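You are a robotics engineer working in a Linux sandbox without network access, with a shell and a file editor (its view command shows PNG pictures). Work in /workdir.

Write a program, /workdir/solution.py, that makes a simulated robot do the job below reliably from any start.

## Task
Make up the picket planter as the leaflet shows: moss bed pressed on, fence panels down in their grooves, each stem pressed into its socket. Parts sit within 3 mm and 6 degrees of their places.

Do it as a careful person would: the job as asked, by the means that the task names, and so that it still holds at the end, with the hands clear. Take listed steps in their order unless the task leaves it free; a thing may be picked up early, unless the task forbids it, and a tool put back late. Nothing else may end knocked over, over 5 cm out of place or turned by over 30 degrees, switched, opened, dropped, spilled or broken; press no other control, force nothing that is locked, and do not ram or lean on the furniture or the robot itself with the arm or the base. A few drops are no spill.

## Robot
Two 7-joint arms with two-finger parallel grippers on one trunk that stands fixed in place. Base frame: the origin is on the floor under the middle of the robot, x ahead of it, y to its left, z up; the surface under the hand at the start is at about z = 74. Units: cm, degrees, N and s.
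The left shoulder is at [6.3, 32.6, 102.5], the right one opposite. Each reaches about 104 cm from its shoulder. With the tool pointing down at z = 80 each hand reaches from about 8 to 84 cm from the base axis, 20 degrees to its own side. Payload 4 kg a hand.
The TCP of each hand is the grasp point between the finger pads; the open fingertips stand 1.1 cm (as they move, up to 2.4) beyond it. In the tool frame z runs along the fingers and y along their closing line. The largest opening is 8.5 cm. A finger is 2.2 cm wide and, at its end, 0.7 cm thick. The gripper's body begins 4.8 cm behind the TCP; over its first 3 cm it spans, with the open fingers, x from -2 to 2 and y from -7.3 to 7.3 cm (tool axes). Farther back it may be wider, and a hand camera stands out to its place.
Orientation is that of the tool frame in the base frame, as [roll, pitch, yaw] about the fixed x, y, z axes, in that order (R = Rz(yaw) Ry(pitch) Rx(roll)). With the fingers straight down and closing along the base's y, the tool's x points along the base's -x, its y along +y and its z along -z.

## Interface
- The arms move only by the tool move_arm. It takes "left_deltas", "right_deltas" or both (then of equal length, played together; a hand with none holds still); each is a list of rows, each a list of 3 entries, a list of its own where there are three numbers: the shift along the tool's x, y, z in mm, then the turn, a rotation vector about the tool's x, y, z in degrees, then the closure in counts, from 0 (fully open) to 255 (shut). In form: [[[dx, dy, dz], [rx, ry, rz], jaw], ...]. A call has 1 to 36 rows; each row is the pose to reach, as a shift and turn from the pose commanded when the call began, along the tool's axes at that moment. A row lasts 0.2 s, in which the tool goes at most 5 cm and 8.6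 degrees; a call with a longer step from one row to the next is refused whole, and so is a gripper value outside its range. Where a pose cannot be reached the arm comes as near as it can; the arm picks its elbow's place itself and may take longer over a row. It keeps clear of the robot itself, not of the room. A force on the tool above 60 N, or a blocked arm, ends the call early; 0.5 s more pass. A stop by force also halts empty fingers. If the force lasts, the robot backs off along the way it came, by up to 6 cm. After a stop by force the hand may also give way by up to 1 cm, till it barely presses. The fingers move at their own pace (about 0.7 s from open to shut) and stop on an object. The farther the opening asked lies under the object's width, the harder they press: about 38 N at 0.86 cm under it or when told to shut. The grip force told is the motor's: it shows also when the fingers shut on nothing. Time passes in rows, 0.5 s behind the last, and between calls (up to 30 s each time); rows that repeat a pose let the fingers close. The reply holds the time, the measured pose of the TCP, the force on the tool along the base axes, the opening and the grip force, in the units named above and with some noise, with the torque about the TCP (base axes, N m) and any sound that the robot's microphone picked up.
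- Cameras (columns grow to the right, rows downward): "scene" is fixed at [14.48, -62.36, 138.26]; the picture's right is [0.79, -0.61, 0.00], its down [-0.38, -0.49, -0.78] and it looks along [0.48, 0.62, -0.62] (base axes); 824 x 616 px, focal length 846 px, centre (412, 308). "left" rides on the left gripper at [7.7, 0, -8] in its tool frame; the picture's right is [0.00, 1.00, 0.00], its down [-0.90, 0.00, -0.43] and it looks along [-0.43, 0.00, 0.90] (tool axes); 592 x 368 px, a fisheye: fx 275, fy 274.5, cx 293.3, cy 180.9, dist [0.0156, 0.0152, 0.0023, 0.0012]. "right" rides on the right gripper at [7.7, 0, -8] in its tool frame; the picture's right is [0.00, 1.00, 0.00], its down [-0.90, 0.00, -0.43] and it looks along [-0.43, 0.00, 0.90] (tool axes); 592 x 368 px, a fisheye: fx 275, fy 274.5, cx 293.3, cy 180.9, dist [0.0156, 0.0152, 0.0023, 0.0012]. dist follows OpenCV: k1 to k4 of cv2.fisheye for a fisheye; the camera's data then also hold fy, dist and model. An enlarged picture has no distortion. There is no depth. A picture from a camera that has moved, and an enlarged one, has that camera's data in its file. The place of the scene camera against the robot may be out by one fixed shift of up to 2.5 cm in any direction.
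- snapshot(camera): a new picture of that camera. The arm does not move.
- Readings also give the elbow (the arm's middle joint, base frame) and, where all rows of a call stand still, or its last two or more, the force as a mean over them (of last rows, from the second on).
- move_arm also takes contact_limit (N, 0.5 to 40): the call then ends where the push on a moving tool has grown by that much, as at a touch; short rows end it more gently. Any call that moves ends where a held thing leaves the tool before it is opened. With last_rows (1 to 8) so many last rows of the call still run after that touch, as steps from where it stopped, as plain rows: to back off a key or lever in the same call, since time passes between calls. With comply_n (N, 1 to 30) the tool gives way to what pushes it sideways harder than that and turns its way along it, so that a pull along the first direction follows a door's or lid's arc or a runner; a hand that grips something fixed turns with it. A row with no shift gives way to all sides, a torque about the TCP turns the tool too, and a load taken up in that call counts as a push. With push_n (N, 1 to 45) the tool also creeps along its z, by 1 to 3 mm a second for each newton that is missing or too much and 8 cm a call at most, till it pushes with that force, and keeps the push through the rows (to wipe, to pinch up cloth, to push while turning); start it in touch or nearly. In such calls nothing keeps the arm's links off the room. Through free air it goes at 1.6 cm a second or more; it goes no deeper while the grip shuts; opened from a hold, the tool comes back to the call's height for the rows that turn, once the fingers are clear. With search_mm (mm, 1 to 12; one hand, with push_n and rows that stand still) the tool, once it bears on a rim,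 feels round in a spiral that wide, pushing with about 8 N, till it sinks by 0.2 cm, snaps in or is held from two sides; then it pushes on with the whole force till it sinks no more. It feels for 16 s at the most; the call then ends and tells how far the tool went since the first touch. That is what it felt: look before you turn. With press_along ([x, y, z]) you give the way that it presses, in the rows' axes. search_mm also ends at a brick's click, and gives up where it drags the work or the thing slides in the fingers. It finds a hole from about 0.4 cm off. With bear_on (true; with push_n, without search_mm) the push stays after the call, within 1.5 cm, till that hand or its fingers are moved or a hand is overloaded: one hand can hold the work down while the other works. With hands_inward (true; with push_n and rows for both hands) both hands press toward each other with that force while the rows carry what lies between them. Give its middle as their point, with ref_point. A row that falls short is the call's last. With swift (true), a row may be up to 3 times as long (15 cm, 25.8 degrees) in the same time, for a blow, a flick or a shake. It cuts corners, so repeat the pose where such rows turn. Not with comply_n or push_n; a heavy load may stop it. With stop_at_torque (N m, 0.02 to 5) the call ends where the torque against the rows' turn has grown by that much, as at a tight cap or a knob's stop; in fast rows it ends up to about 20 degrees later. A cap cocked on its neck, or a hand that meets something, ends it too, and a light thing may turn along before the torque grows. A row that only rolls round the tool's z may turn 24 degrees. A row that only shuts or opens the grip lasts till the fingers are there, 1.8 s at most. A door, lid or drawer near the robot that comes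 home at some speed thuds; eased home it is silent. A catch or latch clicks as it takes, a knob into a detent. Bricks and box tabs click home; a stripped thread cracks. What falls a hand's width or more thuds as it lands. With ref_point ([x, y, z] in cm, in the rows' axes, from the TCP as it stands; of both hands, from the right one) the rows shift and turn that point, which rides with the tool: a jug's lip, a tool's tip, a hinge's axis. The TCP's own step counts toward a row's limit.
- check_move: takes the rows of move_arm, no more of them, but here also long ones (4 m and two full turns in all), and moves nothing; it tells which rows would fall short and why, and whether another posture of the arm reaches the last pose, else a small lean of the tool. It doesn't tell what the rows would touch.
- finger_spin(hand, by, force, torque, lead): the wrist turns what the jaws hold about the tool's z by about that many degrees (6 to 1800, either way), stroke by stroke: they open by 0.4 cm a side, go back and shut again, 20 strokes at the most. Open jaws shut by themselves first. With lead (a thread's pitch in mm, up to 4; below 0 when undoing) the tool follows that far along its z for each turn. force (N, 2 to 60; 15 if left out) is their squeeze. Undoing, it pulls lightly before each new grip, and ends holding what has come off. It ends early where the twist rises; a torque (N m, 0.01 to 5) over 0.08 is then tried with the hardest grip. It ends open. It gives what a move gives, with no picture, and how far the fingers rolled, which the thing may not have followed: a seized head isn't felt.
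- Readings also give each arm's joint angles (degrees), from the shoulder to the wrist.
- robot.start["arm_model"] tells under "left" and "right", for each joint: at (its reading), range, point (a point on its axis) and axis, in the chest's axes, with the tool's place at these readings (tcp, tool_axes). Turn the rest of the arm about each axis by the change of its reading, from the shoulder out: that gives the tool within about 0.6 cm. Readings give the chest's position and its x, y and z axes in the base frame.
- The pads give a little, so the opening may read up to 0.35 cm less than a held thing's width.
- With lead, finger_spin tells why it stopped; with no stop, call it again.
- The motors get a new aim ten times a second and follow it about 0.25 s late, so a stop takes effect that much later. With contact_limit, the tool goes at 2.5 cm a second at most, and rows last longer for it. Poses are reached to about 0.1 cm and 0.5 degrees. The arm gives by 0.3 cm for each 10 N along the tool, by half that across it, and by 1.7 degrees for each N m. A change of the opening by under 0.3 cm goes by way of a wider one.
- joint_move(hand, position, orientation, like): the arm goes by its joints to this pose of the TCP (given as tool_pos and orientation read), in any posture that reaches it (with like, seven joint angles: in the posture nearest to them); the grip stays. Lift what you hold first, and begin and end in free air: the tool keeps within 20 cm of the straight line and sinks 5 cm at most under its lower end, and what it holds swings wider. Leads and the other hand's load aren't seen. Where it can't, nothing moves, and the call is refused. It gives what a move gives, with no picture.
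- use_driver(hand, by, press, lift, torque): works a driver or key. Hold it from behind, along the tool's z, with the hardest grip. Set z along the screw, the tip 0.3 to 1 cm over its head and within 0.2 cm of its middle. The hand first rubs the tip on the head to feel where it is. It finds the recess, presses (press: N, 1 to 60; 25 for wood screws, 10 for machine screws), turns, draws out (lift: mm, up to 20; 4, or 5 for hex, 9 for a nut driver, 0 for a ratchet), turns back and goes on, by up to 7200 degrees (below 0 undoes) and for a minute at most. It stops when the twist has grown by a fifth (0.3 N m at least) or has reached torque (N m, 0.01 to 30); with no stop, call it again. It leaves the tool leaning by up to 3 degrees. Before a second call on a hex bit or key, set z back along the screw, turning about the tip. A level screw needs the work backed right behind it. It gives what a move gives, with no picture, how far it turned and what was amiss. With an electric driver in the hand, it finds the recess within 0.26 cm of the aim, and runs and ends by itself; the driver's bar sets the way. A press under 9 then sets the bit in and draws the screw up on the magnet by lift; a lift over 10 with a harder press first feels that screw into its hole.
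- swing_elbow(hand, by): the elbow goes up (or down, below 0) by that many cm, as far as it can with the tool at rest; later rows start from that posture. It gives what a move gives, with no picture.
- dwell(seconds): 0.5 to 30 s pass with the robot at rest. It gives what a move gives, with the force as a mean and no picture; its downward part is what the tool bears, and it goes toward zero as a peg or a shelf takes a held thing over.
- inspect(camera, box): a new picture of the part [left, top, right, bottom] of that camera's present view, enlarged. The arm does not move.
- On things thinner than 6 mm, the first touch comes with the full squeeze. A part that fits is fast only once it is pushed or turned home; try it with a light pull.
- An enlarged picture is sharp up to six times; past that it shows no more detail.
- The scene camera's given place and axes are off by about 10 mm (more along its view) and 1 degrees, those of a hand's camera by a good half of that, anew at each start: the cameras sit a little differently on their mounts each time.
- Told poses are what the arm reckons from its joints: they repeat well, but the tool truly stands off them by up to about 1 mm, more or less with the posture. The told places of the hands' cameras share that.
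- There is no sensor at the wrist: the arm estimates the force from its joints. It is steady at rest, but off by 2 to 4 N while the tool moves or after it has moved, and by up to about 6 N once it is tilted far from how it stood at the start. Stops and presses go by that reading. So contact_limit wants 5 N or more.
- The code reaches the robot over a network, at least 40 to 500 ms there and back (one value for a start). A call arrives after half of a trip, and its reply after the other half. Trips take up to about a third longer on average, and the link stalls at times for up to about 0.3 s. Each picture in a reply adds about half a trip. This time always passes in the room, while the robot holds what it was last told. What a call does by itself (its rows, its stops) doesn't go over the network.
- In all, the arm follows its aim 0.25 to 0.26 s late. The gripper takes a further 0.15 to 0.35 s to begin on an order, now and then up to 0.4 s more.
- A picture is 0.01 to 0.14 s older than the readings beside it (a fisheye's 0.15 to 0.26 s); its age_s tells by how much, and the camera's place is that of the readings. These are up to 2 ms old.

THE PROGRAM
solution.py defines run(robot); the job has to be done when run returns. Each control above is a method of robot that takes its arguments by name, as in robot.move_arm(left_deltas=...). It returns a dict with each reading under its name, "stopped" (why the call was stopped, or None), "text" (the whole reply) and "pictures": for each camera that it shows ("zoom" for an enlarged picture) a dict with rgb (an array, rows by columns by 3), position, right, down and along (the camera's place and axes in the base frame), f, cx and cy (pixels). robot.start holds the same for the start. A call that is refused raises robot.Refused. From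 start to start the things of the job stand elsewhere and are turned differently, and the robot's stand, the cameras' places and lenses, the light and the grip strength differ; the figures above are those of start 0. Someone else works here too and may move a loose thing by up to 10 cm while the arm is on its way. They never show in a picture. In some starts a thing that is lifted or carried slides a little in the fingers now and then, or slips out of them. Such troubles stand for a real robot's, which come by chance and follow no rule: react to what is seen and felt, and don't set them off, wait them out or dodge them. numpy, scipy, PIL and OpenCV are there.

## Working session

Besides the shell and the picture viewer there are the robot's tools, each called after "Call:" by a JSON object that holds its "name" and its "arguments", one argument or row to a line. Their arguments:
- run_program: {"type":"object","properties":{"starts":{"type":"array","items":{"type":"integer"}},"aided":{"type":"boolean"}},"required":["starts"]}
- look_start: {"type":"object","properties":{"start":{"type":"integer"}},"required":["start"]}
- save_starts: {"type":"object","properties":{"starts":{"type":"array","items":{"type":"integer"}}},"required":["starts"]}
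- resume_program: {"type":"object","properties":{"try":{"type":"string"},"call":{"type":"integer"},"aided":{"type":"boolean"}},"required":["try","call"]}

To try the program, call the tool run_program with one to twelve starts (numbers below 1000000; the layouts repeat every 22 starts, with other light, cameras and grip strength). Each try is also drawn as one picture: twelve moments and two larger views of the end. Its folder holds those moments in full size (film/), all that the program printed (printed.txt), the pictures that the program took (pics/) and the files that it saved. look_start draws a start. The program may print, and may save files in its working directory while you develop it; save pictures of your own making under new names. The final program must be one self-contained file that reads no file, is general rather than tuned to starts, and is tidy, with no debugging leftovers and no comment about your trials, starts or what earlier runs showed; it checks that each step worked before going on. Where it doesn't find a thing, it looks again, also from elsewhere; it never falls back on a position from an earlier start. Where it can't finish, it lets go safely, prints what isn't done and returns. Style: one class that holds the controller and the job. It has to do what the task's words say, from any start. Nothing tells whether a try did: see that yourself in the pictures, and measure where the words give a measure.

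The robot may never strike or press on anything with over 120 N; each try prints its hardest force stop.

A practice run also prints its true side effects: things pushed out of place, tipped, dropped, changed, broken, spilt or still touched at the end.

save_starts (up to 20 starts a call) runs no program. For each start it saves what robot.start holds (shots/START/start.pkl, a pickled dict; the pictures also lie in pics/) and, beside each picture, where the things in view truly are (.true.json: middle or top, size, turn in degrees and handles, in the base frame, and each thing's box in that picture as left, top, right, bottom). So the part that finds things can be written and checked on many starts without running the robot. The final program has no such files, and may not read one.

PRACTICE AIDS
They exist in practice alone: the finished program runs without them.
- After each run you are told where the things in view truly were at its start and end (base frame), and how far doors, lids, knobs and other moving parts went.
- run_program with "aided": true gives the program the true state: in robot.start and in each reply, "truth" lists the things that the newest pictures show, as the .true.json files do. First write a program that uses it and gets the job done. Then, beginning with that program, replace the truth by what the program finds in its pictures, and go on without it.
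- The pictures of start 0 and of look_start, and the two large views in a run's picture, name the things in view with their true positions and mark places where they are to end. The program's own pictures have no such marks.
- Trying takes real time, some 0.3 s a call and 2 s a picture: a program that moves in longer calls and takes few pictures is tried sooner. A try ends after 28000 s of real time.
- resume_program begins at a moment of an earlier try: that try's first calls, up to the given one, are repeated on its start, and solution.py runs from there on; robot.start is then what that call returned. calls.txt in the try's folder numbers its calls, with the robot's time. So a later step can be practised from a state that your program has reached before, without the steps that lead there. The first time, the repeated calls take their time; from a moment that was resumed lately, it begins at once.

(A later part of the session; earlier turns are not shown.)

```bash
cd /workdir && cat src/parts.py src/find.py
```

```text
# ---------------------------------------------------------------- the kit

BASE, BED, LONG, SHORT = "planter base", "moss bed", "long panel", "short panel"
YELLOW, RED, TUFT = "yellow tulip", "red tulip", "grass tuft"
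PANELS, TULIPS = (LONG, SHORT), (YELLOW, RED)
TABLE, BOARD = 74.0, 1.2
PLATE, POST_X, POST_Y, POST_TOP = 1.6, 3.6, 15.2, 6.6
BED_HEIGHT, PANEL_HEIGHT, PIN, COLLAR = 3.4, 6.0, 1.4, 0.63
SOCKETS = 4.7 * (np.arange(6) - 2.5)
LEAFLET_LEAN = 27
HALF_TURNS = np.array([turn(), turn(z=180)])
UPENDED = shift(z=5) @ turn(y=180)
ANY_TURN = np.array([turn(z=angle) for angle in range(0, 360, 15)])
FLAT_PLAY, ROUND_PLAY = (0.5, 0.05, 0.5, 0.1, 6, 0.5), (0.5, 0.1, 0.5, 2, 6, 2)


def greyness(rgb):
    return 300 * rgb[..., 2] / (rgb[..., 0] + rgb[..., 2] + 10)


def greenness(rgb):
    return 150 * (rgb[..., 1] - np.maximum(rgb[..., 0], rgb[..., 2])) / (rgb.mean(-1) + 20)


def filling(solids, step):
    """Points that fill convex solids."""
    points = []
    for solid in solids:
        low, size = solid.min(0), np.ptp(solid, axis=0)
        grid = np.array(list(product(*[(np.arange(n) + 0.5) / n for n in np.ceil(size / step)]))) * size + low
        faces = ConvexHull(solid).equations
        points.append(grid[(grid @ faces[:, :3].T + faces[:, 3] < 0).all(1)])
    return np.vstack(points)


def base_model():
    solids = [slab(4.6, 16.2, PLATE, 0.2, 0.1)]
    blocks = [half @ block(x, y, (0, PLATE)) for half in HALF_TURNS for x, y in (((2.5, 4.6), about(16.2)), (about(2.5), (13.8, 16.2)))]
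    for x, y in product(about(POST_X), (-POST_Y, 0, POST_Y)):
        span = (y - (0.85 if y >= 0 else 0.42), y + (0.85 if y <= 0 else 0.42))
        blocks.append(block((x - 0.42, x + 0.42), (y - 0.42, y + 0.42), (PLATE, 7.55)))
        solids.append(corners(block((x - 0.42, x + 0.42), span, (PLATE, POST_TOP))))
        solids.append(lathe([(0.26, 6.9), (0.36, 7.25), (0.32, 7.55)], (x, y), 10))
        if y:
            solids.append(corners(block((x - np.sign(x) * 0.85, x), (y - 0.42, y + 0.42), (PLATE, POST_TOP))))
    solids += [lathe([(0.5, PLATE), (0.5, 2.6), (0.3, 3.0)], (0, y), 12) for y in about(9.4)]
    return SimpleNamespace(body=shape(solids, 0.4), rough=shape(solids[:1], 0.4), cue=greyness, blocks=np.array(blocks),
                           paint={"pale": filling([corners(block(about(4.6), about(16.2), (1.2, PLATE)))], 0.4)},
                           rests=[turn()], turns=HALF_TURNS)


def bed_model():
    solid = slab(2.5, 13.8, BED_HEIGHT, 0.5, 0.05)
    body = shape([solid], 0.3, [(ring(0.65, BED_HEIGHT, (0, y)), Z) for y in SOCKETS])
    grips = [pinch((x, 0, 1 + 1.1 * abs(sin(tilt))), tilt, 5, 6.4, abs(tilt) / 3 + 3 * abs(x) - 10, turn(z=90))
             for x in (-6, -3.6, 3.6, 6) for tilt in (-25, 0, 25)]
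    return SimpleNamespace(body=body, rough=shape([solid], 0.3), cue=greenness, paint={"green": filling([solid], 0.4)},
                           blocks=block(about(2.5), about(13.8), (0, BED_HEIGHT))[None], rests=[turn()], turns=HALF_TURNS,
                           grips=grips, play=FLAT_PLAY, entry=1.8, snaps=True)


def panel_model(length, pickets):
    half, pitch = length / 2, 1.2 + (length - 1 - 1.2 * pickets) / (pickets + 1)
    middles = pitch * (np.arange(pickets) - (pickets - 1) / 2)
    outlines = [[(x - 0.6, 0), (x + 0.6, 0), (x - 0.6, 5.2), (x + 0.6, 5.2), (x, PANEL_HEIGHT)] for x in middles]
    stile = [(0.5, 0), (0.1, 0), (0, 0.15), (0, 5), (0.5, 5)]
    outlines += [[(side * (half - inward), z) for inward, z in stile] for side in (-1, 1)]
    solids = [np.array([(x, y, z) for x, z in outline for y in about(0.15)]) for outline in outlines]
    solids += [corners(block(about(half - 0.4), about(0.1), (z, z + 0.8))) for z in (0.8, 3.4)]
    body = shape(solids, 0.25)
    grips = [pinch((x, 0, z + 1.1 * abs(sin(tilt))), tilt, 0.32, 1.8, abs(tilt) / 2 + 12 * abs(x) ** 0.5 + 25 * (z - 3.7))
             for x in np.linspace(2.2 - half, half - 2.2, 5) for z in (3.7, 4.5) for tilt in (-30, -15, 0, 15, 30)]
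    grips += [pinch((end * (half - 1.9), 0, z), end * tilt, 0.32, 1.4, 20, firm=False)
              for end in (-1, 1) for z, tilt in ((4.2, 30), (4.2, 50), (4.2, 70), (3, 90), (1.8, 110), (1.8, 130), (1.8, 180))]
    spans = [(shift(x, 0, PANEL_HEIGHT / 2), PANEL_HEIGHT) for x in middles if abs(x) < half - 1.5]
    spans += [(shift(z=z) @ turn(y=90), length) for z in (1.5, 2.5) if length < 7]
    grips += [pinch((0, 0, depth), tilt, width, width + 1.2, 40 + abs(tilt), middle @ turn(x=face), False, 0.9)
              for middle, width in spans for face in (-90, 90) for depth, tilt in ((0.1, 0), (0, -20), (0, 20))]
    shoves = [pinch((0, 0, (1.1 * cos(lean) - 0.55) / abs(sin(lean))), 0, 0, SHUT, 0,
                    shift(half + 2.4, 0, z) @ turn(x=lean) @ turn(z=way))
              for lean in (-90, -70, -50, -30, 30, 50, 70, 90) for z in (1.2, 2.2, 3.2) for way in (-90, 90)]
    return SimpleNamespace(body=body, rough=body, cue=greyness, paint={"pale": filling(solids, 0.3)},
                           blocks=block(about(half), about(0.15), (0, PANEL_HEIGHT))[None], rests=[turn()], turns=HALF_TURNS,
                           grips=grips, shoves=shoves, play=FLAT_PLAY, entry=5.3, snaps=False)


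def stem_model(length, colour=None):
    """A tulip of the given colour, or a grass tuft. A tulip is best held by its head, a tuft by its collar."""
    pin = lathe([(0.22, 0), (0.335, 0.13), (0.335, PIN)])
    grips = [pinch((np.sign(tilt) * (1.1 * cos(tilt) - depth), 0, 1.52 + 1.1 * abs(sin(tilt))), tilt, 1.27, 3.0,
                   abs(abs(tilt) - 43) / 4 + 30 * (0.8 - depth))
             for tilt in (-90, -55, 35, 45, 55, 70, 90, 115) for depth in (0.75, 0.45)]
    holds = [(-0.3, 0.67, 45), (2.3, 1.27, 25)]
    if colour:
        head = lathe([(0.5, -3.3), (1.04, -2.9), (1.29, -2.3), (1.3, -1.6), (1.18, -0.8), (0.83, -0.15)]) + length * Z
        green = [pin, lathe([(COLLAR, PIN), (COLLAR, 2.7), (0.45, 3.0)]), lathe([(0.27, 3), (0.27, length - 3.3)])]
        body, paint = shape([*green, head], 0.12), {"green": filling(green[1:], 0.25), colour: filling([head], 0.25)}
        upper = [block(about(1.1), about(1.1), (3.3, 8)), block(about(1.3), about(1.3), (length - 3.3, length))]
        rests = [shift(z=0.2), shift(-length / 2, 0, 0.55) @ turn(y=86) @ turn(z=180)]
        grips += [pinch((-1.1 * sin(tilt), 0, length - 1.9 - 1.1 * cos(tilt)), tilt, 2.52, 4.2, abs(tilt) / 3 - 40)
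                  for tilt in (-30, -15, 0, 15, 30, 45, 60, 90)]
        holds += [(length - 4.8, 0.54, 30), (length - 1.7, 2.52, 25)]
    else:
        green = [pin, lathe([(COLLAR, PIN), (COLLAR, 3.0), (0.44, 3.33)]), lathe([(0.45, 3.33), (0.68, 5.2)]),
                 lathe([(0.68, 5.2), (1.3, 8.2)])]
        body, paint = shape(green, 0.1), {"green": filling(green, 0.2)}
        upper = [block(about(1), about(1), (3.3, 6)), block(about(1.5), about(1.5), (6, length))]
        rests = [shift(-5, 0, 0.48) @ turn(y=82) @ turn(z=180)]
        holds += [(4.4, 2.0, 33), (7.8, 2.6, 35)]
    grips += [pinch((1.1 * abs(cos(tilt)) - depth, 0, z), tilt, width, width + 1.2,
                    abs(tilt - 90) / 6 + cost - 12 * depth, firm=False)
              for z, width, cost in holds for depth in (0.3, 0.45 * width) for tilt in (50, 70, 90, 110, 130)]
    blocks = np.array([block(about(0.33), about(0.33), (0, PIN)), block(about(COLLAR), about(COLLAR), (PIN, 3.3)), *upper])
    return SimpleNamespace(body=body, rough=body, cue=None if colour else greenness, paint=paint, blocks=blocks,
                           rests=rests, turns=ANY_TURN, grips=grips, play=ROUND_PLAY, entry=1.7, snaps=True)


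KIT = {BASE: base_model(), BED: bed_model(), LONG: panel_model(14.3, 8), SHORT: panel_model(6.3, 3),
       YELLOW: stem_model(13.8, "yellow"), RED: stem_model(12.6, "red"), TUFT: stem_model(9.9)}
SEATS = {BED: [shift(z=PLATE)],
         LONG: [shift(x, y, PLATE) @ turn(z=90) for x in (POST_X, -POST_X) for y in about(POST_Y / 2)],
         SHORT: [shift(0, y, PLATE) for y in about(POST_Y)],
         **{kind: [shift(0, y, PLATE + BED_HEIGHT - PIN) for y in about(SOCKETS[socket])]
            for kind, socket in ((YELLOW, 3), (TUFT, 4), (RED, 5))}}
BOARD_TOP = block(about(16), about(44), (-BOARD, 0))
FOOTPRINT = block(about(4.8), about(16.4), (0, PLATE))
PAGE = block(about(0.1), about(21), (2, 29.7))


def new_thing(kind, pose):
    """A thing on the table. seat is set once it sits in the planter, in_hand and grip while it is held,
    and lost when it is no longer known to be at its pose."""
    return SimpleNamespace(kind=kind, model=KIT[kind], pose=pose, seat=None, in_hand=None, grip=None, lost=False)


def middle_of(thing):
    points = corners(thing.model.blocks)
    return carry(thing.pose, (points.min(0) + points.max(0)) / 2)


def is_level(thing):
    return thing.pose[2, 2] > 0.99999


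def misplacement(pose, goal, model):
    """How far the foot of a part is from where it belongs."""
    foot = corners(model.blocks[0])[::2] * (1, 1, 0) * (model.turns is not ANY_TURN)
    return norm(carry(pose, foot) - carry(goal, foot), axis=1).max()


def best_of(ways, count=1):
    return sorted((way for way in ways if way.merit > -np.inf), key=lambda way: -way.merit)[:count]


def ranking(merits, count=6):
    """Numbers of the best of those that are possible."""
    order = np.argsort(-merits)[:count]
    return order[merits[order] > -np.inf]


def second_grips(model, first):
    """The best firm grips that a hand can take on a part while the other one has the first grip."""
    ways = []
    for grip, take in product(model.grips, model.turns):
        if grip.firm:
            blocks = np.array([take @ grip.tool @ shift(z=-back) @ gripper(grip.opening) for back in (0, 3)])
            room = gaps(blocks, first.tool @ gripper(first.opening), 2.0).min()
            ways.append(SimpleNamespace(merit=20 * room - grip.cost if room > 0.3 else -np.inf, grip=grip, take=take))
    return best_of(ways, 8)
# ---------------------------------------------------------------- searching

def tint_of(rgb):
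    """The colour cast of a picture, from its palest parts."""
    pixels = rgb[rgb.max(-1) < 250]
    palest = pixels[pixels.min(1) >= np.percentile(pixels.min(1), 85)]
    return np.median(palest / palest.mean(1, keepdims=True), 0)


def colour_map(view, colour):
    """How much each pixel has of one of the kit's colours, from 0 to 1."""
    if colour not in view.colours:
        r, g, b = np.moveaxis(view.rgb / view.tint, -1, 0)
        top = np.maximum(r, g) + 8
        value, low, high = {"green": ((g - np.maximum(r, b)) / top, 0.03, 0.15),
                            "red": ((r - 2 * g + b) / top, 0.22, 0.42),
                            "yellow": (np.minimum(2 * g - r - b, 4 * (r - g) + 0.7 * top) / top, 0.2, 0.36),
                            "wood": (np.minimum(r - b, 4 * (r - g)) / top, 0.12, 0.3),
                            "dark": (1 - top / np.median(top), 0.4, 0.7),
                            "pale": ((np.minimum(g, b) + 4) / top, 0.62, 0.82)}[colour]
        view.colours[colour] = ((value - low) / (high - low)).clip(0, 1).astype(np.float32)
    return view.colours[colour]


def silhouette(view, blocks):
    """Mask of the pixels in which the blocks show."""
    mask = np.zeros(view.rgb.shape[:2], np.float32)
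    for solid in blocks:
        points = corners(inv(view.camera) @ solid)
        points = np.linspace(points[:, None], points, 7).reshape(-1, 3)
        points = points[unit(points)[:, 2] > 0.2]
        if len(points) > 2:
            cv2.fillConvexPoly(mask, cv2.convexHull(pixels(view, points).round().astype(np.int32)), 1)
    return mask


def uncovered(view, blocks=()):
    """Mask of the pixels that show neither the hand, nor one of the blocks, nor the lens's dark corners."""
    rows, columns = np.indices(view.rgb.shape[:2])
    lit = (np.hypot(rows - view.cy, columns - view.cx) < 1.08 * view.f) | (view.dist is None)
    return cv2.erode(lit * (1 - silhouette(view, [*view.fingers, *blocks])), np.ones((3, 3)))


def backing(views, masks, model):
    """A function that tells, for poses of a part, how much of it shows in its colours, less how much in others.

    A flat part counts for more where it faces the camera.
    """
    faces = unit(1 / np.ptp(corners(model.blocks), axis=0)) * (model.turns is HALF_TURNS)
    paint = [(points[np.linspace(0, len(points) - 1, 120 // len(model.paint)).astype(int)].astype(np.float32),
              [(colour_map(view, colour) - 0.3) * mask for view, mask in zip(views, masks)])
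             for colour, points in model.paint.items()]

    def merits(poses):
        total = 0
        for number, view in enumerate(views):
            seen = (inv(view.camera) @ poses).astype(np.float32)
            facing = abs(unit(seen[:, None, :3, 3]) @ seen[:, :3, :3])[:, 0] @ faces
            for points, votes in paint:
                uv = pixels(view, points @ np.swapaxes(seen[:, :3, :3], 1, 2) + seen[:, None, :3, 3])
                total = total + (1 + 0.6 * (facing - norm(faces))) * sample(votes[number], uv, cv2.BORDER_CONSTANT).mean(1)
        return total / len(views) / len(paint)

    return merits


def evolve(merits, poses, spread, chance):
    """Improve the best of many poses by chance steps that get ever smaller: the winner and its merit."""
    values = merits(poses)
    for scale, count in zip(np.geomspace(1, 0.08, 20), np.geomspace(min(len(poses), 200), 15, 20).astype(int)):
        steps = scale * np.array(spread) * chance.standard_normal((count, 12, 6)) * (np.arange(12) > 0)[:, None]
        broods = poses[np.argsort(-values)[:count], None] @ nudges(steps.reshape(-1, 6)).reshape(count, 12, 4, 4)
        values = merits(broods.reshape(-1, 4, 4)).reshape(count, 12)
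        poses, values = broods[range(count), values.argmax(1)], values.max(1)
    return poses[values.argmax()], values.max()


def plan_layers(views, centre, half_size, cell, hidden=()):
    """Ground plans: layer(colour, height) tells how the views agree on that colour at that height."""
    counts = (np.array(half_size) / cell).astype(int)
    grid = np.stack(np.meshgrid(*[np.arange(-n, n + 1) for n in counts], [0], indexing="ij"), -1)[:, :, 0] * cell
    grid = grid + (centre[0], centre[1], 0)
    masks = [uncovered(view, hidden) for view in views]
    floors = [carry(inv(view.camera), grid).astype(np.float32) for view in views]

    @cache
    def layer(colour, height):
        votes = voters = 0
        for view, mask, floor in zip(views, masks, floors):
            uv = pixels(view, floor + np.float32(height * view.camera[2, :3]))
            seen = sample(mask, uv, cv2.BORDER_CONSTANT)
            votes, voters = votes + seen * sample(colour_map(view, colour), uv), voters + seen
        return votes / (voters + 0.08 * len(views))

    return SimpleNamespace(layer=layer, grid=grid, cell=cell)


def scan(plans, paint, poses, allowed=1):
    """Slide a thing's coloured points, in each of the poses, over the ground plans: the best score and the pose there."""
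    @cache
    def narrow(colour, level, widest):
        window = np.ones((int(widest / plans.cell) | 1,) * 2)
        return cv2.morphologyEx(plans.layer(colour, 0.8 * level), cv2.MORPH_TOPHAT, window)

    best = 0.0, None
    for pose in poses:
        score = 0
        for colour, points in paint.items():
            points = carry(pose, points)
            widest = round(min(cv2.minAreaRect(points[:, :2].astype(np.float32))[1]) + 3)
            levels = np.round(points[:, 2] / 0.8)
            cells = np.round(points[:, :2] / plans.cell).astype(int)
            rim = int(np.ceil(0.5 / plans.cell))
            half = abs(cells).max(0) + 3 * rim
            for level in np.unique(levels):
                inside = np.zeros(2 * half + 1, np.float32)
                inside[tuple((cells[levels == level] + half).T)] = 1
                inside = cv2.morphologyEx(inside, cv2.MORPH_CLOSE, np.ones((rim | 1, rim | 1)))
                near, far = (cv2.dilate(inside, np.ones((2 * size + 1,) * 2)) for size in (rim // 2, 3 * rim))
                kernel = (inside / inside.sum() - (far - near) / (far - near).sum()) * np.mean(levels == level)
                score = score + cv2.filter2D(narrow(colour, level, widest), -1, kernel) / len(paint)
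        spot = np.unravel_index((score * allowed).argmax(), score.shape)
        if score[spot] > best[0]:
            best = score[spot], shift(*plans.grid[spot]) @ pose
    return best


def find_leaflet(views, base):
    """The pose of the leaflet's page: the leaning plane on which the views agree about its drawings."""
    def ink(view, blur):
        grey = np.log(view.rgb.mean(-1) + 20)
        detail = cv2.GaussianBlur(grey, (0, 0), 2 * blur) - cv2.GaussianBlur(grey, (0, 0), 5 * blur)
        coloured = cv2.morphologyEx(1 - colour_map(view, "pale"), cv2.MORPH_OPEN, np.ones((11, 11)))
        return np.tanh(8 * detail) * cv2.erode(uncovered(view) * (coloured < 0.5), np.ones((15, 15)))

    def on_page(foot, images):
        page = carry(foot @ turn(y=LEAFLET_LEAN), np.dstack([0 * up, across, up]))
        return np.array([sample(image, pixels(view, carry(inv(view.camera), page)), cv2.BORDER_CONSTANT)
                         for view, image in zip(views, images)])

    def agreement(foot):
        seen = on_page(foot, inks)
        return np.sum(seen.sum(0) ** 2) - np.sum(seen ** 2)

    best = base @ shift(30, 0, -BOARD)
    for blur, slides, swings in ((1.2, range(-10, 11), range(-24, 25, 3)), (0.7, np.linspace(-1, 1, 7), range(-3, 4))):
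        inks = [ink(view, blur) for view in views]
        across, up = np.meshgrid(np.arange(-40, 40, 0.6 * blur), np.arange(0.5, 24, 0.6 * blur))
        best = max((best @ shift(x) @ turn(z=angle) for x, angle in product(slides, swings)), key=agreement)
    dark = on_page(best, [np.maximum(-image, 0) for image in inks]).sum(0)[abs(up[:, 0] - 5.2) < 1.7].sum(0)
    plan_view = across[0, np.convolve(np.sqrt(dark), np.ones(29), "same").argmax()]
    return best @ turn(y=LEAFLET_LEAN) @ shift(y=plan_view + 13.2)
```

```bash
cd /workdir && sed -n 1,430p src/job.py
```

```text
# ---------------------------------------------------------------- the job

BACK = 7.0
LIFT = 3.5
HOVER = 6.9
CLEAR = 1.5
TRIES = 6
MOST_STEPS = 30
SURVEY = [(-2, 12, 15), (-4, 12, 40), (-4, 36, 40), (-2, 36, 15), (-2, 24, 22)]
SIGHT_LINES = np.array([(cos(up) * cos(way), cos(up) * sin(way), sin(up))
                        for up in (30, 43, 56, 69) for way in range(0, 360, 15)])
FRAMINGS = np.array([turn(z=roll) @ turn(y=aside) @ turn(x=-14) @ inv(CAMERA)
                     for roll in range(0, 360, 45) for aside in (-28, 0, 28)])


class PlanterJob:
    """Controls both arms and does the job. A step that does not work out raises RuntimeError and is tried anew."""

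    def __init__(self, robot):
        self.robot, self.readings = robot, robot.start
        chest = frame(robot.start["chest position"], np.array(robot.start["chest axes"]).T)
        self.shoulder = {hand: carry(chest, (6, 33 * side, 0)) for hand, side in SIDE.items()}
        self.fisheye = {hand: as_view(robot.start["pictures"][hand]) for hand in SIDE}
        self.mount = dict.fromkeys(SIDE, CAMERA)
        self.tint = dict.fromkeys(SIDE)
        self.opening = dict.fromkeys(SIDE, WIDE)
        self.held = dict.fromkeys(SIDE)
        self.heard, self.checked = "", False
        self.setbacks, self.chance = 0, np.random.default_rng(0)
        self.base = self.board = self.leaflet = None
        self.ground = [block((15, 130), about(100), (0, TABLE + 29))]
        self.fixtures = []
        self.things = []

    # ------------------------------------------------------------ what is where

    def tool(self, hand):
        axes = Rotation.from_euler("xyz", self.readings[hand + "_orientation"], degrees=True).as_matrix()
        return frame(self.readings[hand + "_tool_pos"], axes)

    def width(self, hand):
        return self.readings[hand + "_gripper_width"]

    def load(self, hand):
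        """Blocks of the hand and of what it holds, in the tool's frame."""
        thing = self.held[hand]
        return np.array([*gripper(self.width(hand)), *(thing.in_hand @ thing.model.blocks if thing else ())])

    def arm(self, hand, parked=False, empty=False):
        """Blocks of a whole arm, as it stands or as it would when parked."""
        tool, elbow = self.tool(hand), np.array(self.readings[hand + "_elbow"])
        if parked:
            tool = self.parking(hand)
            elbow = postures(hand, self.shoulder[hand], tool[None])[2][0]
        load = gripper(self.width(hand)) if empty else self.load(hand)
        return np.array([*tool @ load, limb(elbow, wrist_of(tool)), limb(self.shoulder[hand], elbow)])

    def standing(self, but=None):
        """Blocks of the things that are not in a hand."""
        return [solid for thing in self.things if thing is not but and thing.in_hand is None and not thing.lost
                for solid in thing.pose @ thing.model.blocks]

    def obstacles(self, hand, but=None, other_parked=False):
        return np.array([*self.ground, *self.fixtures, *self.standing(but), *grown(self.arm(OTHER[hand], other_parked), 1.5)])

    def placed(self, kind=None):
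        return [thing for thing in self.things if thing.seat is not None and kind in (None, thing.kind)]

    def anchors(self):
        """What the planter's pose is seen by."""
        return [self.base, *self.placed(BED)]

    def loose(self, kind=None):
        return [thing for thing in self.things[1:] if thing.seat is None and not thing.lost and kind in (None, thing.kind)]

    def open_seats(self, kind):
        return [seat for seat in SEATS[kind] if all(apart(seat, thing.seat)[0] > 1 for thing in self.placed(kind))]

    def missing(self, kind):
        return len(self.open_seats(kind)) - len(self.loose(kind))

    def seat_under(self, thing):
        """The open seat in which the thing already is, or None."""
        seat = min((seat @ way for seat in self.open_seats(thing.kind) for way in thing.model.turns),
                   key=lambda seat: np.dot(apart(self.base.pose @ seat, thing.pose), (1, 0.1)))
        return seat if misplacement(thing.pose, self.base.pose @ seat, thing.model) < 0.6 else None

    def put_base(self, pose):
        self.base.pose = pose
        for thing in self.placed():
            thing.pose = pose @ thing.seat

    @staticmethod
    def lose(thing, how):
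        thing.lost, thing.seat = True, None
        raise RuntimeError(f"the {thing.kind} {how}")

    def whim(self, count=None):
        """Chance amounts to add to merits, so that a step that failed is tried in another way."""
        return 4 * min(self.setbacks, 3) * self.chance.standard_normal(count)

    # ------------------------------------------------------------ moving

    def take_readings(self, reply):
        self.readings = reply
        self.heard += " ".join(line for line in reply["text"].splitlines() if line.startswith("heard"))
        for hand, thing in self.held.items():
            if thing:
                thing.pose = self.tool(hand) @ thing.in_hand
                if self.width(hand) < min(0.45 * thing.width, 0.3):
                    self.held[hand], thing.in_hand = None, None
                    self.lose(thing, "slipped out of the fingers")

    def command(self, hand, steps, **options):
        jaw = 255 if self.opening[hand] == SHUT else int(np.clip((8.55 - self.opening[hand]) / 0.0335, 0, 255))
        rows = [[(10 * step[:3, 3]).tolist(), turn_of(step).tolist(), jaw] for step in steps]
        self.take_readings(self.robot.move_arm(**{hand + "_deltas": rows}, **options))

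    def move(self, hand, *stops, step=4.0, **options):
        """Go in straight lines through the poses and come to rest. False where the arm was stopped or fell short."""
        while len(stops):
            path = between([self.tool(hand), *stops], step)
            path, stops = path[:21], path[21:]
            self.command(hand, inv(self.tool(hand)) @ [*path, *[path[-1]] * 3], **options)
            distance, angle = apart(path[-1], self.tool(hand))
            if self.readings["stopped"] or distance > 1.5 or angle > 5:
                return False
        return True

    def set_fingers(self, hand, opening):
        self.opening[hand] = opening
        self.command(hand, [np.eye(4)] * 4)

    def swing(self, hand, goal):
        """Go by the joints into the elbow-up posture that the ways are planned for."""
        like = postures(hand, self.shoulder[hand], goal[None])[0][0]
        orientation = Rotation.from_matrix(goal[:3, :3]).as_euler("xyz", degrees=True)
        self.take_readings(self.robot.joint_move(hand=hand, position=goal[:3, 3].tolist(),
                                                 orientation=orientation.tolist(), like=like.tolist()))
        self.command(hand, [np.eye(4)] * 2)

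    def room_for(self, hand, poses, load, obstacles):
        """For each tool pose: the joint angles, their margin to the limits and the gap round the load and forearm."""
        angles, margin, elbows = postures(hand, self.shoulder[hand], poses)
        forearms = np.array(list(map(limb, elbows, wrist_of(poses))))
        return angles, margin, gaps(np.concatenate([poses[:, None] @ load, forearms[:, None]], 1), obstacles)

    def way_to(self, hand, goal):
        """The stops of the shortest free way to a tool pose, or None. Only straight up from its ends it may be narrow."""
        load, obstacles, ends = self.load(hand), self.obstacles(hand), [self.tool(hand), goal]
        stops = [shift(z=rise) @ end for rise in (0, 2, 5, 12, 22) for end in ends] + [end @ shift(z=-8) for end in ends]
        lifts = len(stops)
        stops += [shift(*12 * unit((self.shoulder[hand] - end[:3, 3])[:2]), rise) @ end for rise in (4, 14) for end in ends]
        stops += [towards(end[:3, 3] + rise * Z, -Z, end[:3, 0] - 0.1 * end[:3, 2]) for rise in (10, 20) for end in ends]
        stops += [shift(48, SIDE[hand] * y, 108) @ turn(z=yaw) @ DOWN for y in (0, 35) for yaw in (-120, -60, 0, 60, 120)]
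        _, margins, room = self.room_for(hand, np.array(stops), load, obstacles)

        @cache
        def passable(a, b):
            angles, margin, gap = self.room_for(hand, np.array([stops[a], *between([stops[a], stops[b]], 2)]), load, obstacles)
            straight = a < 2 and b < lifts and b % 2 == a
            return (gap.min() > (min(CLEAR, 0.6 * room[a], room[a]) - 0.05 if straight else CLEAR)
                    and margin.min() > min(4, margins[0] - 2) and abs(np.diff(angles, axis=0)).max() < 200)

        cost = np.array([[6 + np.dot(apart(a, b), (1, 0.2)) for a in stops] for b in stops])
        cost[:, 2:][:, (room[2:] < CLEAR) | (margins[2:] < 4)] = np.inf
        while True:
            previous, chain = dijkstra(cost, indices=0, return_predecessors=True)[1], [1]
            if previous[1] < 0:
                return None
            while chain[0]:
                chain.insert(0, previous[chain[0]])
            barred = next((edge for edge in zip(chain, chain[1:]) if not passable(*sorted(edge))), None)
            if not barred:
                return [stops[k] for k in chain[1:]]
            cost[barred] = np.inf

    def route(self, hand, *goals, ask_room=True):
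        """Go to the first of the tool poses to which there is a free way and give its number.

        The other arm makes room if need be.
        """
        for number, goal in enumerate(goals):
            stops = self.way_to(hand, goal)
            if stops:
                if not self.move(hand, *stops):
                    raise RuntimeError(f"the {hand} hand did not get through")
                return number
        if not ask_room or self.held[OTHER[hand]]:
            raise RuntimeError(f"the {hand} hand has no free way")
        self.route(OTHER[hand], self.parking(OTHER[hand]), ask_room=False)
        return self.route(hand, *goals, ask_room=False)

    def parking(self, hand):
        return shift(50, (self.base.pose[1, 3] if self.base else 0) + 42 * SIDE[hand], 110) @ DOWN

    def park(self, hand):
        if apart(self.tool(hand), self.parking(hand))[0] > 2:
            self.route(hand, self.parking(hand))

    # ------------------------------------------------------------ looking

    def look(self, hand, points=None):
        """A picture from the hand's camera, enlarged round the points if there are any."""
        tool = self.tool(hand)
        if points is None:
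            picture = self.robot.snapshot(camera=hand)["pictures"][hand]
            self.tint[hand] = tint_of(picture["rgb"].astype(float))
        else:
            size = np.array(self.fisheye[hand].rgb.shape[1::-1])
            uv = pixels(self.fisheye[hand], carry(inv(tool @ self.mount[hand]), points)).clip(0, size)
            middle, half = (uv.min(0) + uv.max(0)) / 2, np.maximum(np.ptp(uv, axis=0) / 2 + 12, 45)
            window = np.r_[(middle - half).clip(0, size - 40), (middle + half).clip(40, size)]
            picture = self.robot.inspect(camera=hand, box=[int(v) for v in window])["pictures"]["zoom"]
        lens = inv(tool @ CAMERA) @ towards(picture["position"], picture["along"], picture["right"])
        return as_view(picture, hand=hand, lens=lens, camera=tool @ self.mount[hand] @ lens, tint=self.tint[hand],
                       fingers=tool @ gripper(self.width(hand))[:7])

    def aim_camera(self, hand, points, sides, but=None, keep_out=()):
        """Bring the camera to where it sees the points freely, from near one of the given sides."""
        middle, distance = points.mean(0), max(22, 1.2 * norm(np.ptp(points, axis=0)))
        screens = np.array([*self.fixtures, *self.standing(but), *self.arm(OTHER[hand], empty=True)])
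        poses, merit = [], []
        for line, farther in product(SIGHT_LINES, (0, 7)):
            eye = middle + (distance + farther) * line
            hidden, backdrop = (screened(points, end, screens).mean() for end in (eye, 2 * middle - eye))
            worth = 40 * (np.array(sides) @ line).max() - 50 * hidden - 10 * backdrop - farther / 2
            poses += list(towards(eye, -line, Z) @ FRAMINGS)
            merit += [worth + self.whim()] * len(FRAMINGS)
        poses = np.array(poses)
        margin, wrists = postures(hand, self.shoulder[hand], poses)[1], wrist_of(poses)
        merit = (merit + np.minimum(margin, 25) / 2 - norm(wrists - wrist_of(self.parking(hand)), axis=1) / 5
                 - norm(turn_of(inv(self.tool(hand)) @ poses), axis=1) / 25)
        order = np.array([k for k in np.argsort(-merit) if margin[k] > 10][:500], int)
        order = order[self.room_for(hand, poses[order], self.load(hand), np.array([*self.obstacles(hand), *keep_out]))[2] > 2]
        unlike = np.sort(np.unique(np.round(wrists[order] / 12), axis=0, return_index=True)[1])
        self.route(hand, *poses[order[unlike[:10]]])

    def covers(self, view, thing):
        """The blocks that may hide the thing in a view, in the camera's frame."""
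        hands = [solid for hand in SIDE for solid in self.tool(hand) @ gripper(self.width(hand)) if hand != view.hand]
        others = [solid for other in self.things if other is not thing and not other.lost
                  for solid in other.pose @ other.model.blocks]
        return inv(view.camera) @ np.array([*view.fingers, *hands, *others])

    def calibrate(self, hand):
        """Find how the camera sits on the hand from where it sees the finger pads."""
        sights = []
        for opening in (SHUT, WIDE):
            self.set_fingers(hand, opening)
            self.set_fingers(hand, opening)
            view = self.look(hand, carry(self.tool(hand), PADS[opening].points))
            sights.append((view, PADS[opening], lambda p, lens=view.lens: inv(CAMERA @ nudge(p) @ lens), None, np.zeros((0, 4, 4))))
        for start in sorted(product(np.linspace(-1, 1, 6), np.linspace(-0.8, 0.8, 5), (-1, 0, 1)), key=norm):
            found, _ = fit(sights, [*start, 0, 0, 0], [0.3, 0.3, 0.5, 0.1, 0.1, 0.1], (0.4, 0.3, 0.2))
            found, shares = fit(sights, found, [0.3] * 6, (0.2, 0.1, 0.06))
            if shares.mean() > 0.92:
                self.mount[hand] = CAMERA @ nudge(found)
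                return True
        return False

    def fit_thing(self, thing, views, guesses, spread):
        """Fit the thing's pose to the views, from each of the guesses: the best pose and how well each view agrees.

        The base is fitted together with the bed on it.
        """
        middle, results = middle_of(thing), []
        seen = [(view, part.model, inv(thing.pose) @ part.pose, self.covers(view, part))
                for view, part in product(views, self.anchors() if thing is self.base else [thing])]

        def placing(view, pose):
            return lambda p: inv(view.camera) @ nudge_about(middle, p) @ pose

        for pose, first in product(guesses, ((0.4, 0.25), (1.2, 0.7, 0.4, 0.25))):
            for rough in (True, False):
                sights = [(view, model.rough if rough else model.body, placing(view, pose @ offset), rough and model.cue, covers)
                          for view, model, offset, covers in seen]
                found, shares = fit(sights, np.zeros(6), spread, first if rough else (0.25, 0.15, 0.08))
                pose = nudge_about(middle, found) @ pose
            results.append((pose, np.nan_to_num(shares).reshape(len(views), -1).mean(1)))
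        return max(results, key=lambda result: result[1].mean() - 0.05 * norm(carry(result[0] @ inv(thing.pose), middle) - middle))

    def locate(self, thing):
        """Look at a thing from several sides and renew its pose. False where it is not made out."""
        middle, points = middle_of(thing), corners(thing.pose @ thing.model.blocks)
        hand = min(SIDE, key=lambda hand: norm(self.shoulder[hand] - middle))
        across = np.r_[np.linalg.eigh(np.cov(points[:, :2].T))[1][:, 0], 0]
        along = np.cross(Z, across)
        sides, normal = [across, -across], Z
        if thing.kind in PANELS:
            normal = thing.pose[:3, 1] * np.sign(thing.pose[2, 1])
            sides = [unit(across * np.sign(across @ normal) + 1.5 * way * along) for way in (-1, 0, 1)]
        self.park(OTHER[hand])
        views = []
        for side in sorted(sides, key=lambda side: side @ (middle - self.tool(hand)[:3, 3])):
            self.aim_camera(hand, points, [cos(55) * side + sin(55) * Z], thing)
            views.append(self.look(hand, corners(grown(thing.pose @ thing.model.blocks, 1.5))))
        guesses = [shift(*slide * along) @ thing.pose for slide in (0, -1.4, 1.4)]
        if thing.pose[2, 2] < 0.7:
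            guesses = [nudge_about(middle, (0, 0, 0, *angle * normal)) @ pose
                       for pose in guesses for angle in (0, -14, 14, 166, 180, 194)]
        if thing.lost:
            guesses += [nudge_about(middle, self.chance.normal(0, (0.7, 0.7, 1, 7, 7, 4))) @ pose for pose in (guesses * 6)[:18]]
        spread = [1, 1, 0.02, 0.002, 0.002, 6] if thing is self.base else [1, 1, 0.5, 4, 4, 6]
        pose, shares = self.fit_thing(thing, views, guesses, spread)
        if thing.kind in PANELS:
            pose, shares = self.fit_thing(thing, views, [pose, pose @ UPENDED], spread)
        seen = np.sort(shares)[-2:].mean() > 0.47
        if seen:
            thing.pose = pose
        return seen

    def find_base(self):
        stances = [shift(z=TABLE + BOARD) @ turn(z=yaw) for yaw in range(-90, 90, 5)]
        for x, y in ((42, 20), (32, 26), (52, 23)):
            views = []
            for hand, side in SIDE.items():
                self.swing(hand, shift(x, side * y, 112) @ turn(y=-28) @ DOWN)
                views.append(self.look(hand))
            score, pose = scan(plan_layers(views, (52, 0), (40, 45), 0.6), KIT[BASE].paint, stances)
            if score > 0.3:
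                self.base = new_thing(BASE, pose)
                return
        raise RuntimeError("the planter base was not found")

    def survey(self, offset=(0, 0)):
        """Wide pictures from all over the work."""
        views, over = [], shift(*self.base.pose[:2, 3] + offset, TABLE + 36)
        for hand, side in SIDE.items():
            self.set_fingers(hand, WIDE)
            for x, y, tilt in SURVEY:
                with suppress(self.robot.Refused):
                    self.swing(hand, shift(x, side * y) @ over @ turn(y=-tilt) @ DOWN)
                    views.append(self.look(hand))
            self.swing(hand, self.parking(hand))
        return views

    def find_room(self, views):
        """Find the base, the board and the leaflet; the arms stay over the table."""
        centre, level = self.base.pose[:2, 3], shift(z=TABLE + BOARD)
        plans = plan_layers(views, centre, (40, 70), 0.5)
        self.base.pose = scan(plans, KIT[BASE].paint, [level @ turn(z=yaw) for yaw in range(-90, 90, 2)])[1]
        self.things = [self.base]
        wood = {"wood": filling([corners(block(about(16), about(44), (-0.1, 0)))], 0.4)}
        self.board = scan(plans, wood, [shift(*-self.base.pose[:2, 3]) @ self.base.pose])[1]
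        self.ground = [block((0, 150), about(150), (0, TABLE)), self.board @ BOARD_TOP]
        self.leaflet = find_leaflet(views, self.base.pose)
        self.fixtures = [self.leaflet @ block((-0.5, 5), about(21.7), (0, 31))]
        self.fixtures += [shift(*self.board[:2, 3]) @ block(about(80), (70 * side, 90 * side), (0, 200)) for side in (-1, 1)]

    def find_parts(self, views):
        """Find the parts that are not known yet, the surest of each kind first; what is found hides nothing else."""
        for kind in (BED, RED, YELLOW, TUFT, LONG, SHORT):
            model = KIT[kind]
            for _ in range(self.missing(kind)):
                hidden = [self.leaflet @ PAGE, self.base.pose @ FOOTPRINT, *grown(np.array(self.standing()), 0.2)]
                plans = plan_layers(views, self.board[:2, 3] + (3, 0), (30, 62), 0.4, hidden)
                on_board = (abs(carry(inv(self.board), plans.grid)[..., :2]) < (13, 42.5)).all(-1)
                for rest in model.rests:
                    upright = rest[2, 2] > 0.7
                    yaws = range(0, 360, 10) if not upright else [0] if model.turns is ANY_TURN else range(0, 180, 5)
                    levels = [TABLE + BOARD] if upright else [TABLE + BOARD, TABLE]
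                    poses = [shift(z=z) @ turn(z=yaw) @ rest for z in levels for yaw in yaws]
                    score, pose = scan(plans, model.paint, poses, on_board if "pale" in model.paint else 1)
                    if score > (0.15 if kind in PANELS else 0.27):
                        self.things.append(new_thing(kind, pose))
                        break

    def backing_for(self, thing, views):
        """How the views back poses of the thing. Other things of its colours don't count, nor does the pale table."""
        alike = [solid for other in self.things if other is not thing and not other.lost
                 and other.model.paint.keys() & thing.model.paint.keys() for solid in other.pose @ other.model.blocks]
        masks = [uncovered(view, [self.leaflet @ PAGE, *alike]) for view in views]
        if "pale" in thing.model.paint:
            masks = [mask * silhouette(view, grown(self.board @ BOARD_TOP[None], -0.5)) for view, mask in zip(views, masks)]
        return backing(views, masks, thing.model)

    def search(self, thing, views):
        """The pose, in any attitude and round its last place, in which the views show most of a lost part."""
        backed, middle, count = self.backing_for(thing, views), middle_of(thing), 20000
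        points = np.array([(*corner, 1) for corner in corners(thing.model.blocks)]).T

        def heights(poses):
            return (poses[:, 2] @ points).min(1) - TABLE

        floor = BOARD - 0.3 if thing.kind in PANELS else 0
        seeds = shift(*middle) @ nudges(self.chance.normal(0, (6, 6, 0, 40, 40, 40), (count, 6))) @ shift(*-middle) @ thing.pose
        seeds[:, 2, 3] += floor + self.chance.exponential(2, count) - heights(seeds)
        seeds = np.concatenate([seeds, self.base.pose @ np.array(self.open_seats(thing.kind))])
        pose, merit = evolve(lambda poses: backed(poses) - 0.2 * (floor - heights(poses)).clip(0), seeds,
                             (0.8, 0.8, 0.8, 8, 8, 8), self.chance)
        if pose[2, 2] < 0 and thing.model.turns is HALF_TURNS:
            pose = pose @ nudge_about(carry(inv(thing.pose), middle), (0, 0, 0, 0, 180, 0))
        return [pose] if merit > 0.05 else []

    def follow_base(self, views):
        """Find the base anew, with the bed if that is on, in case it was moved."""
        parts = [(self.backing_for(thing, views), inv(self.base.pose) @ thing.pose) for thing in self.anchors()]
        spread = np.array([1, 1, 0, 0, 0, 2])
        seeds = self.base.pose @ nudges(np.linspace(0, 6, 3000)[:, None] * self.chance.normal(0, spread, (3000, 6)))
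        pose, _ = evolve(lambda poses: sum(merits(poses @ seat) for merits, seat in parts), seeds, spread / 2, self.chance)
        if apart(pose, self.base.pose)[0] > 1.5:
            self.put_base(pose)
        self.fix_base()

    def fix_base(self):
        self.put_base(shift(z=TABLE + BOARD - self.base.pose[2, 3]) @ self.base.pose)
        if not self.locate(self.base):
            raise RuntimeError("the planter base could not be made out")
        self.put_base(self.base.pose)

    def find_again(self, views):
        """Search for the parts that are lost or not seen where they were. One lost over a seat may have fallen into it."""
        for thing in self.loose():
            thing.lost = self.backing_for(thing, views)(thing.pose[None])[0] < 0
        for thing in self.things:
            if thing.lost and self.missing(thing.kind):
                last, seats = thing.pose, self.base.pose @ np.array(self.open_seats(thing.kind))
                for thing.pose in [*self.search(thing, views), *(seat for seat in seats if norm((seat - last)[:2, 3]) < 4), last]:
                    thing.lost = not self.locate(thing)
                    if not thing.lost:
                        break
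        self.find_parts(views)

    def find_holders(self, views):
        """The rack lies under the panels; a holder spans two tulips and its dark empty hole."""
        plans = plan_layers(views, self.board[:2, 3], (20, 48), 0.2)
        dark = cv2.dilate(plans.layer("dark", TABLE + BOARD + 1.6), np.ones((5, 5)))
        tulips = [thing.pose[:3, 3] for thing in self.things if thing.kind in TULIPS]
        for a, b in product(tulips, repeat=2):
```

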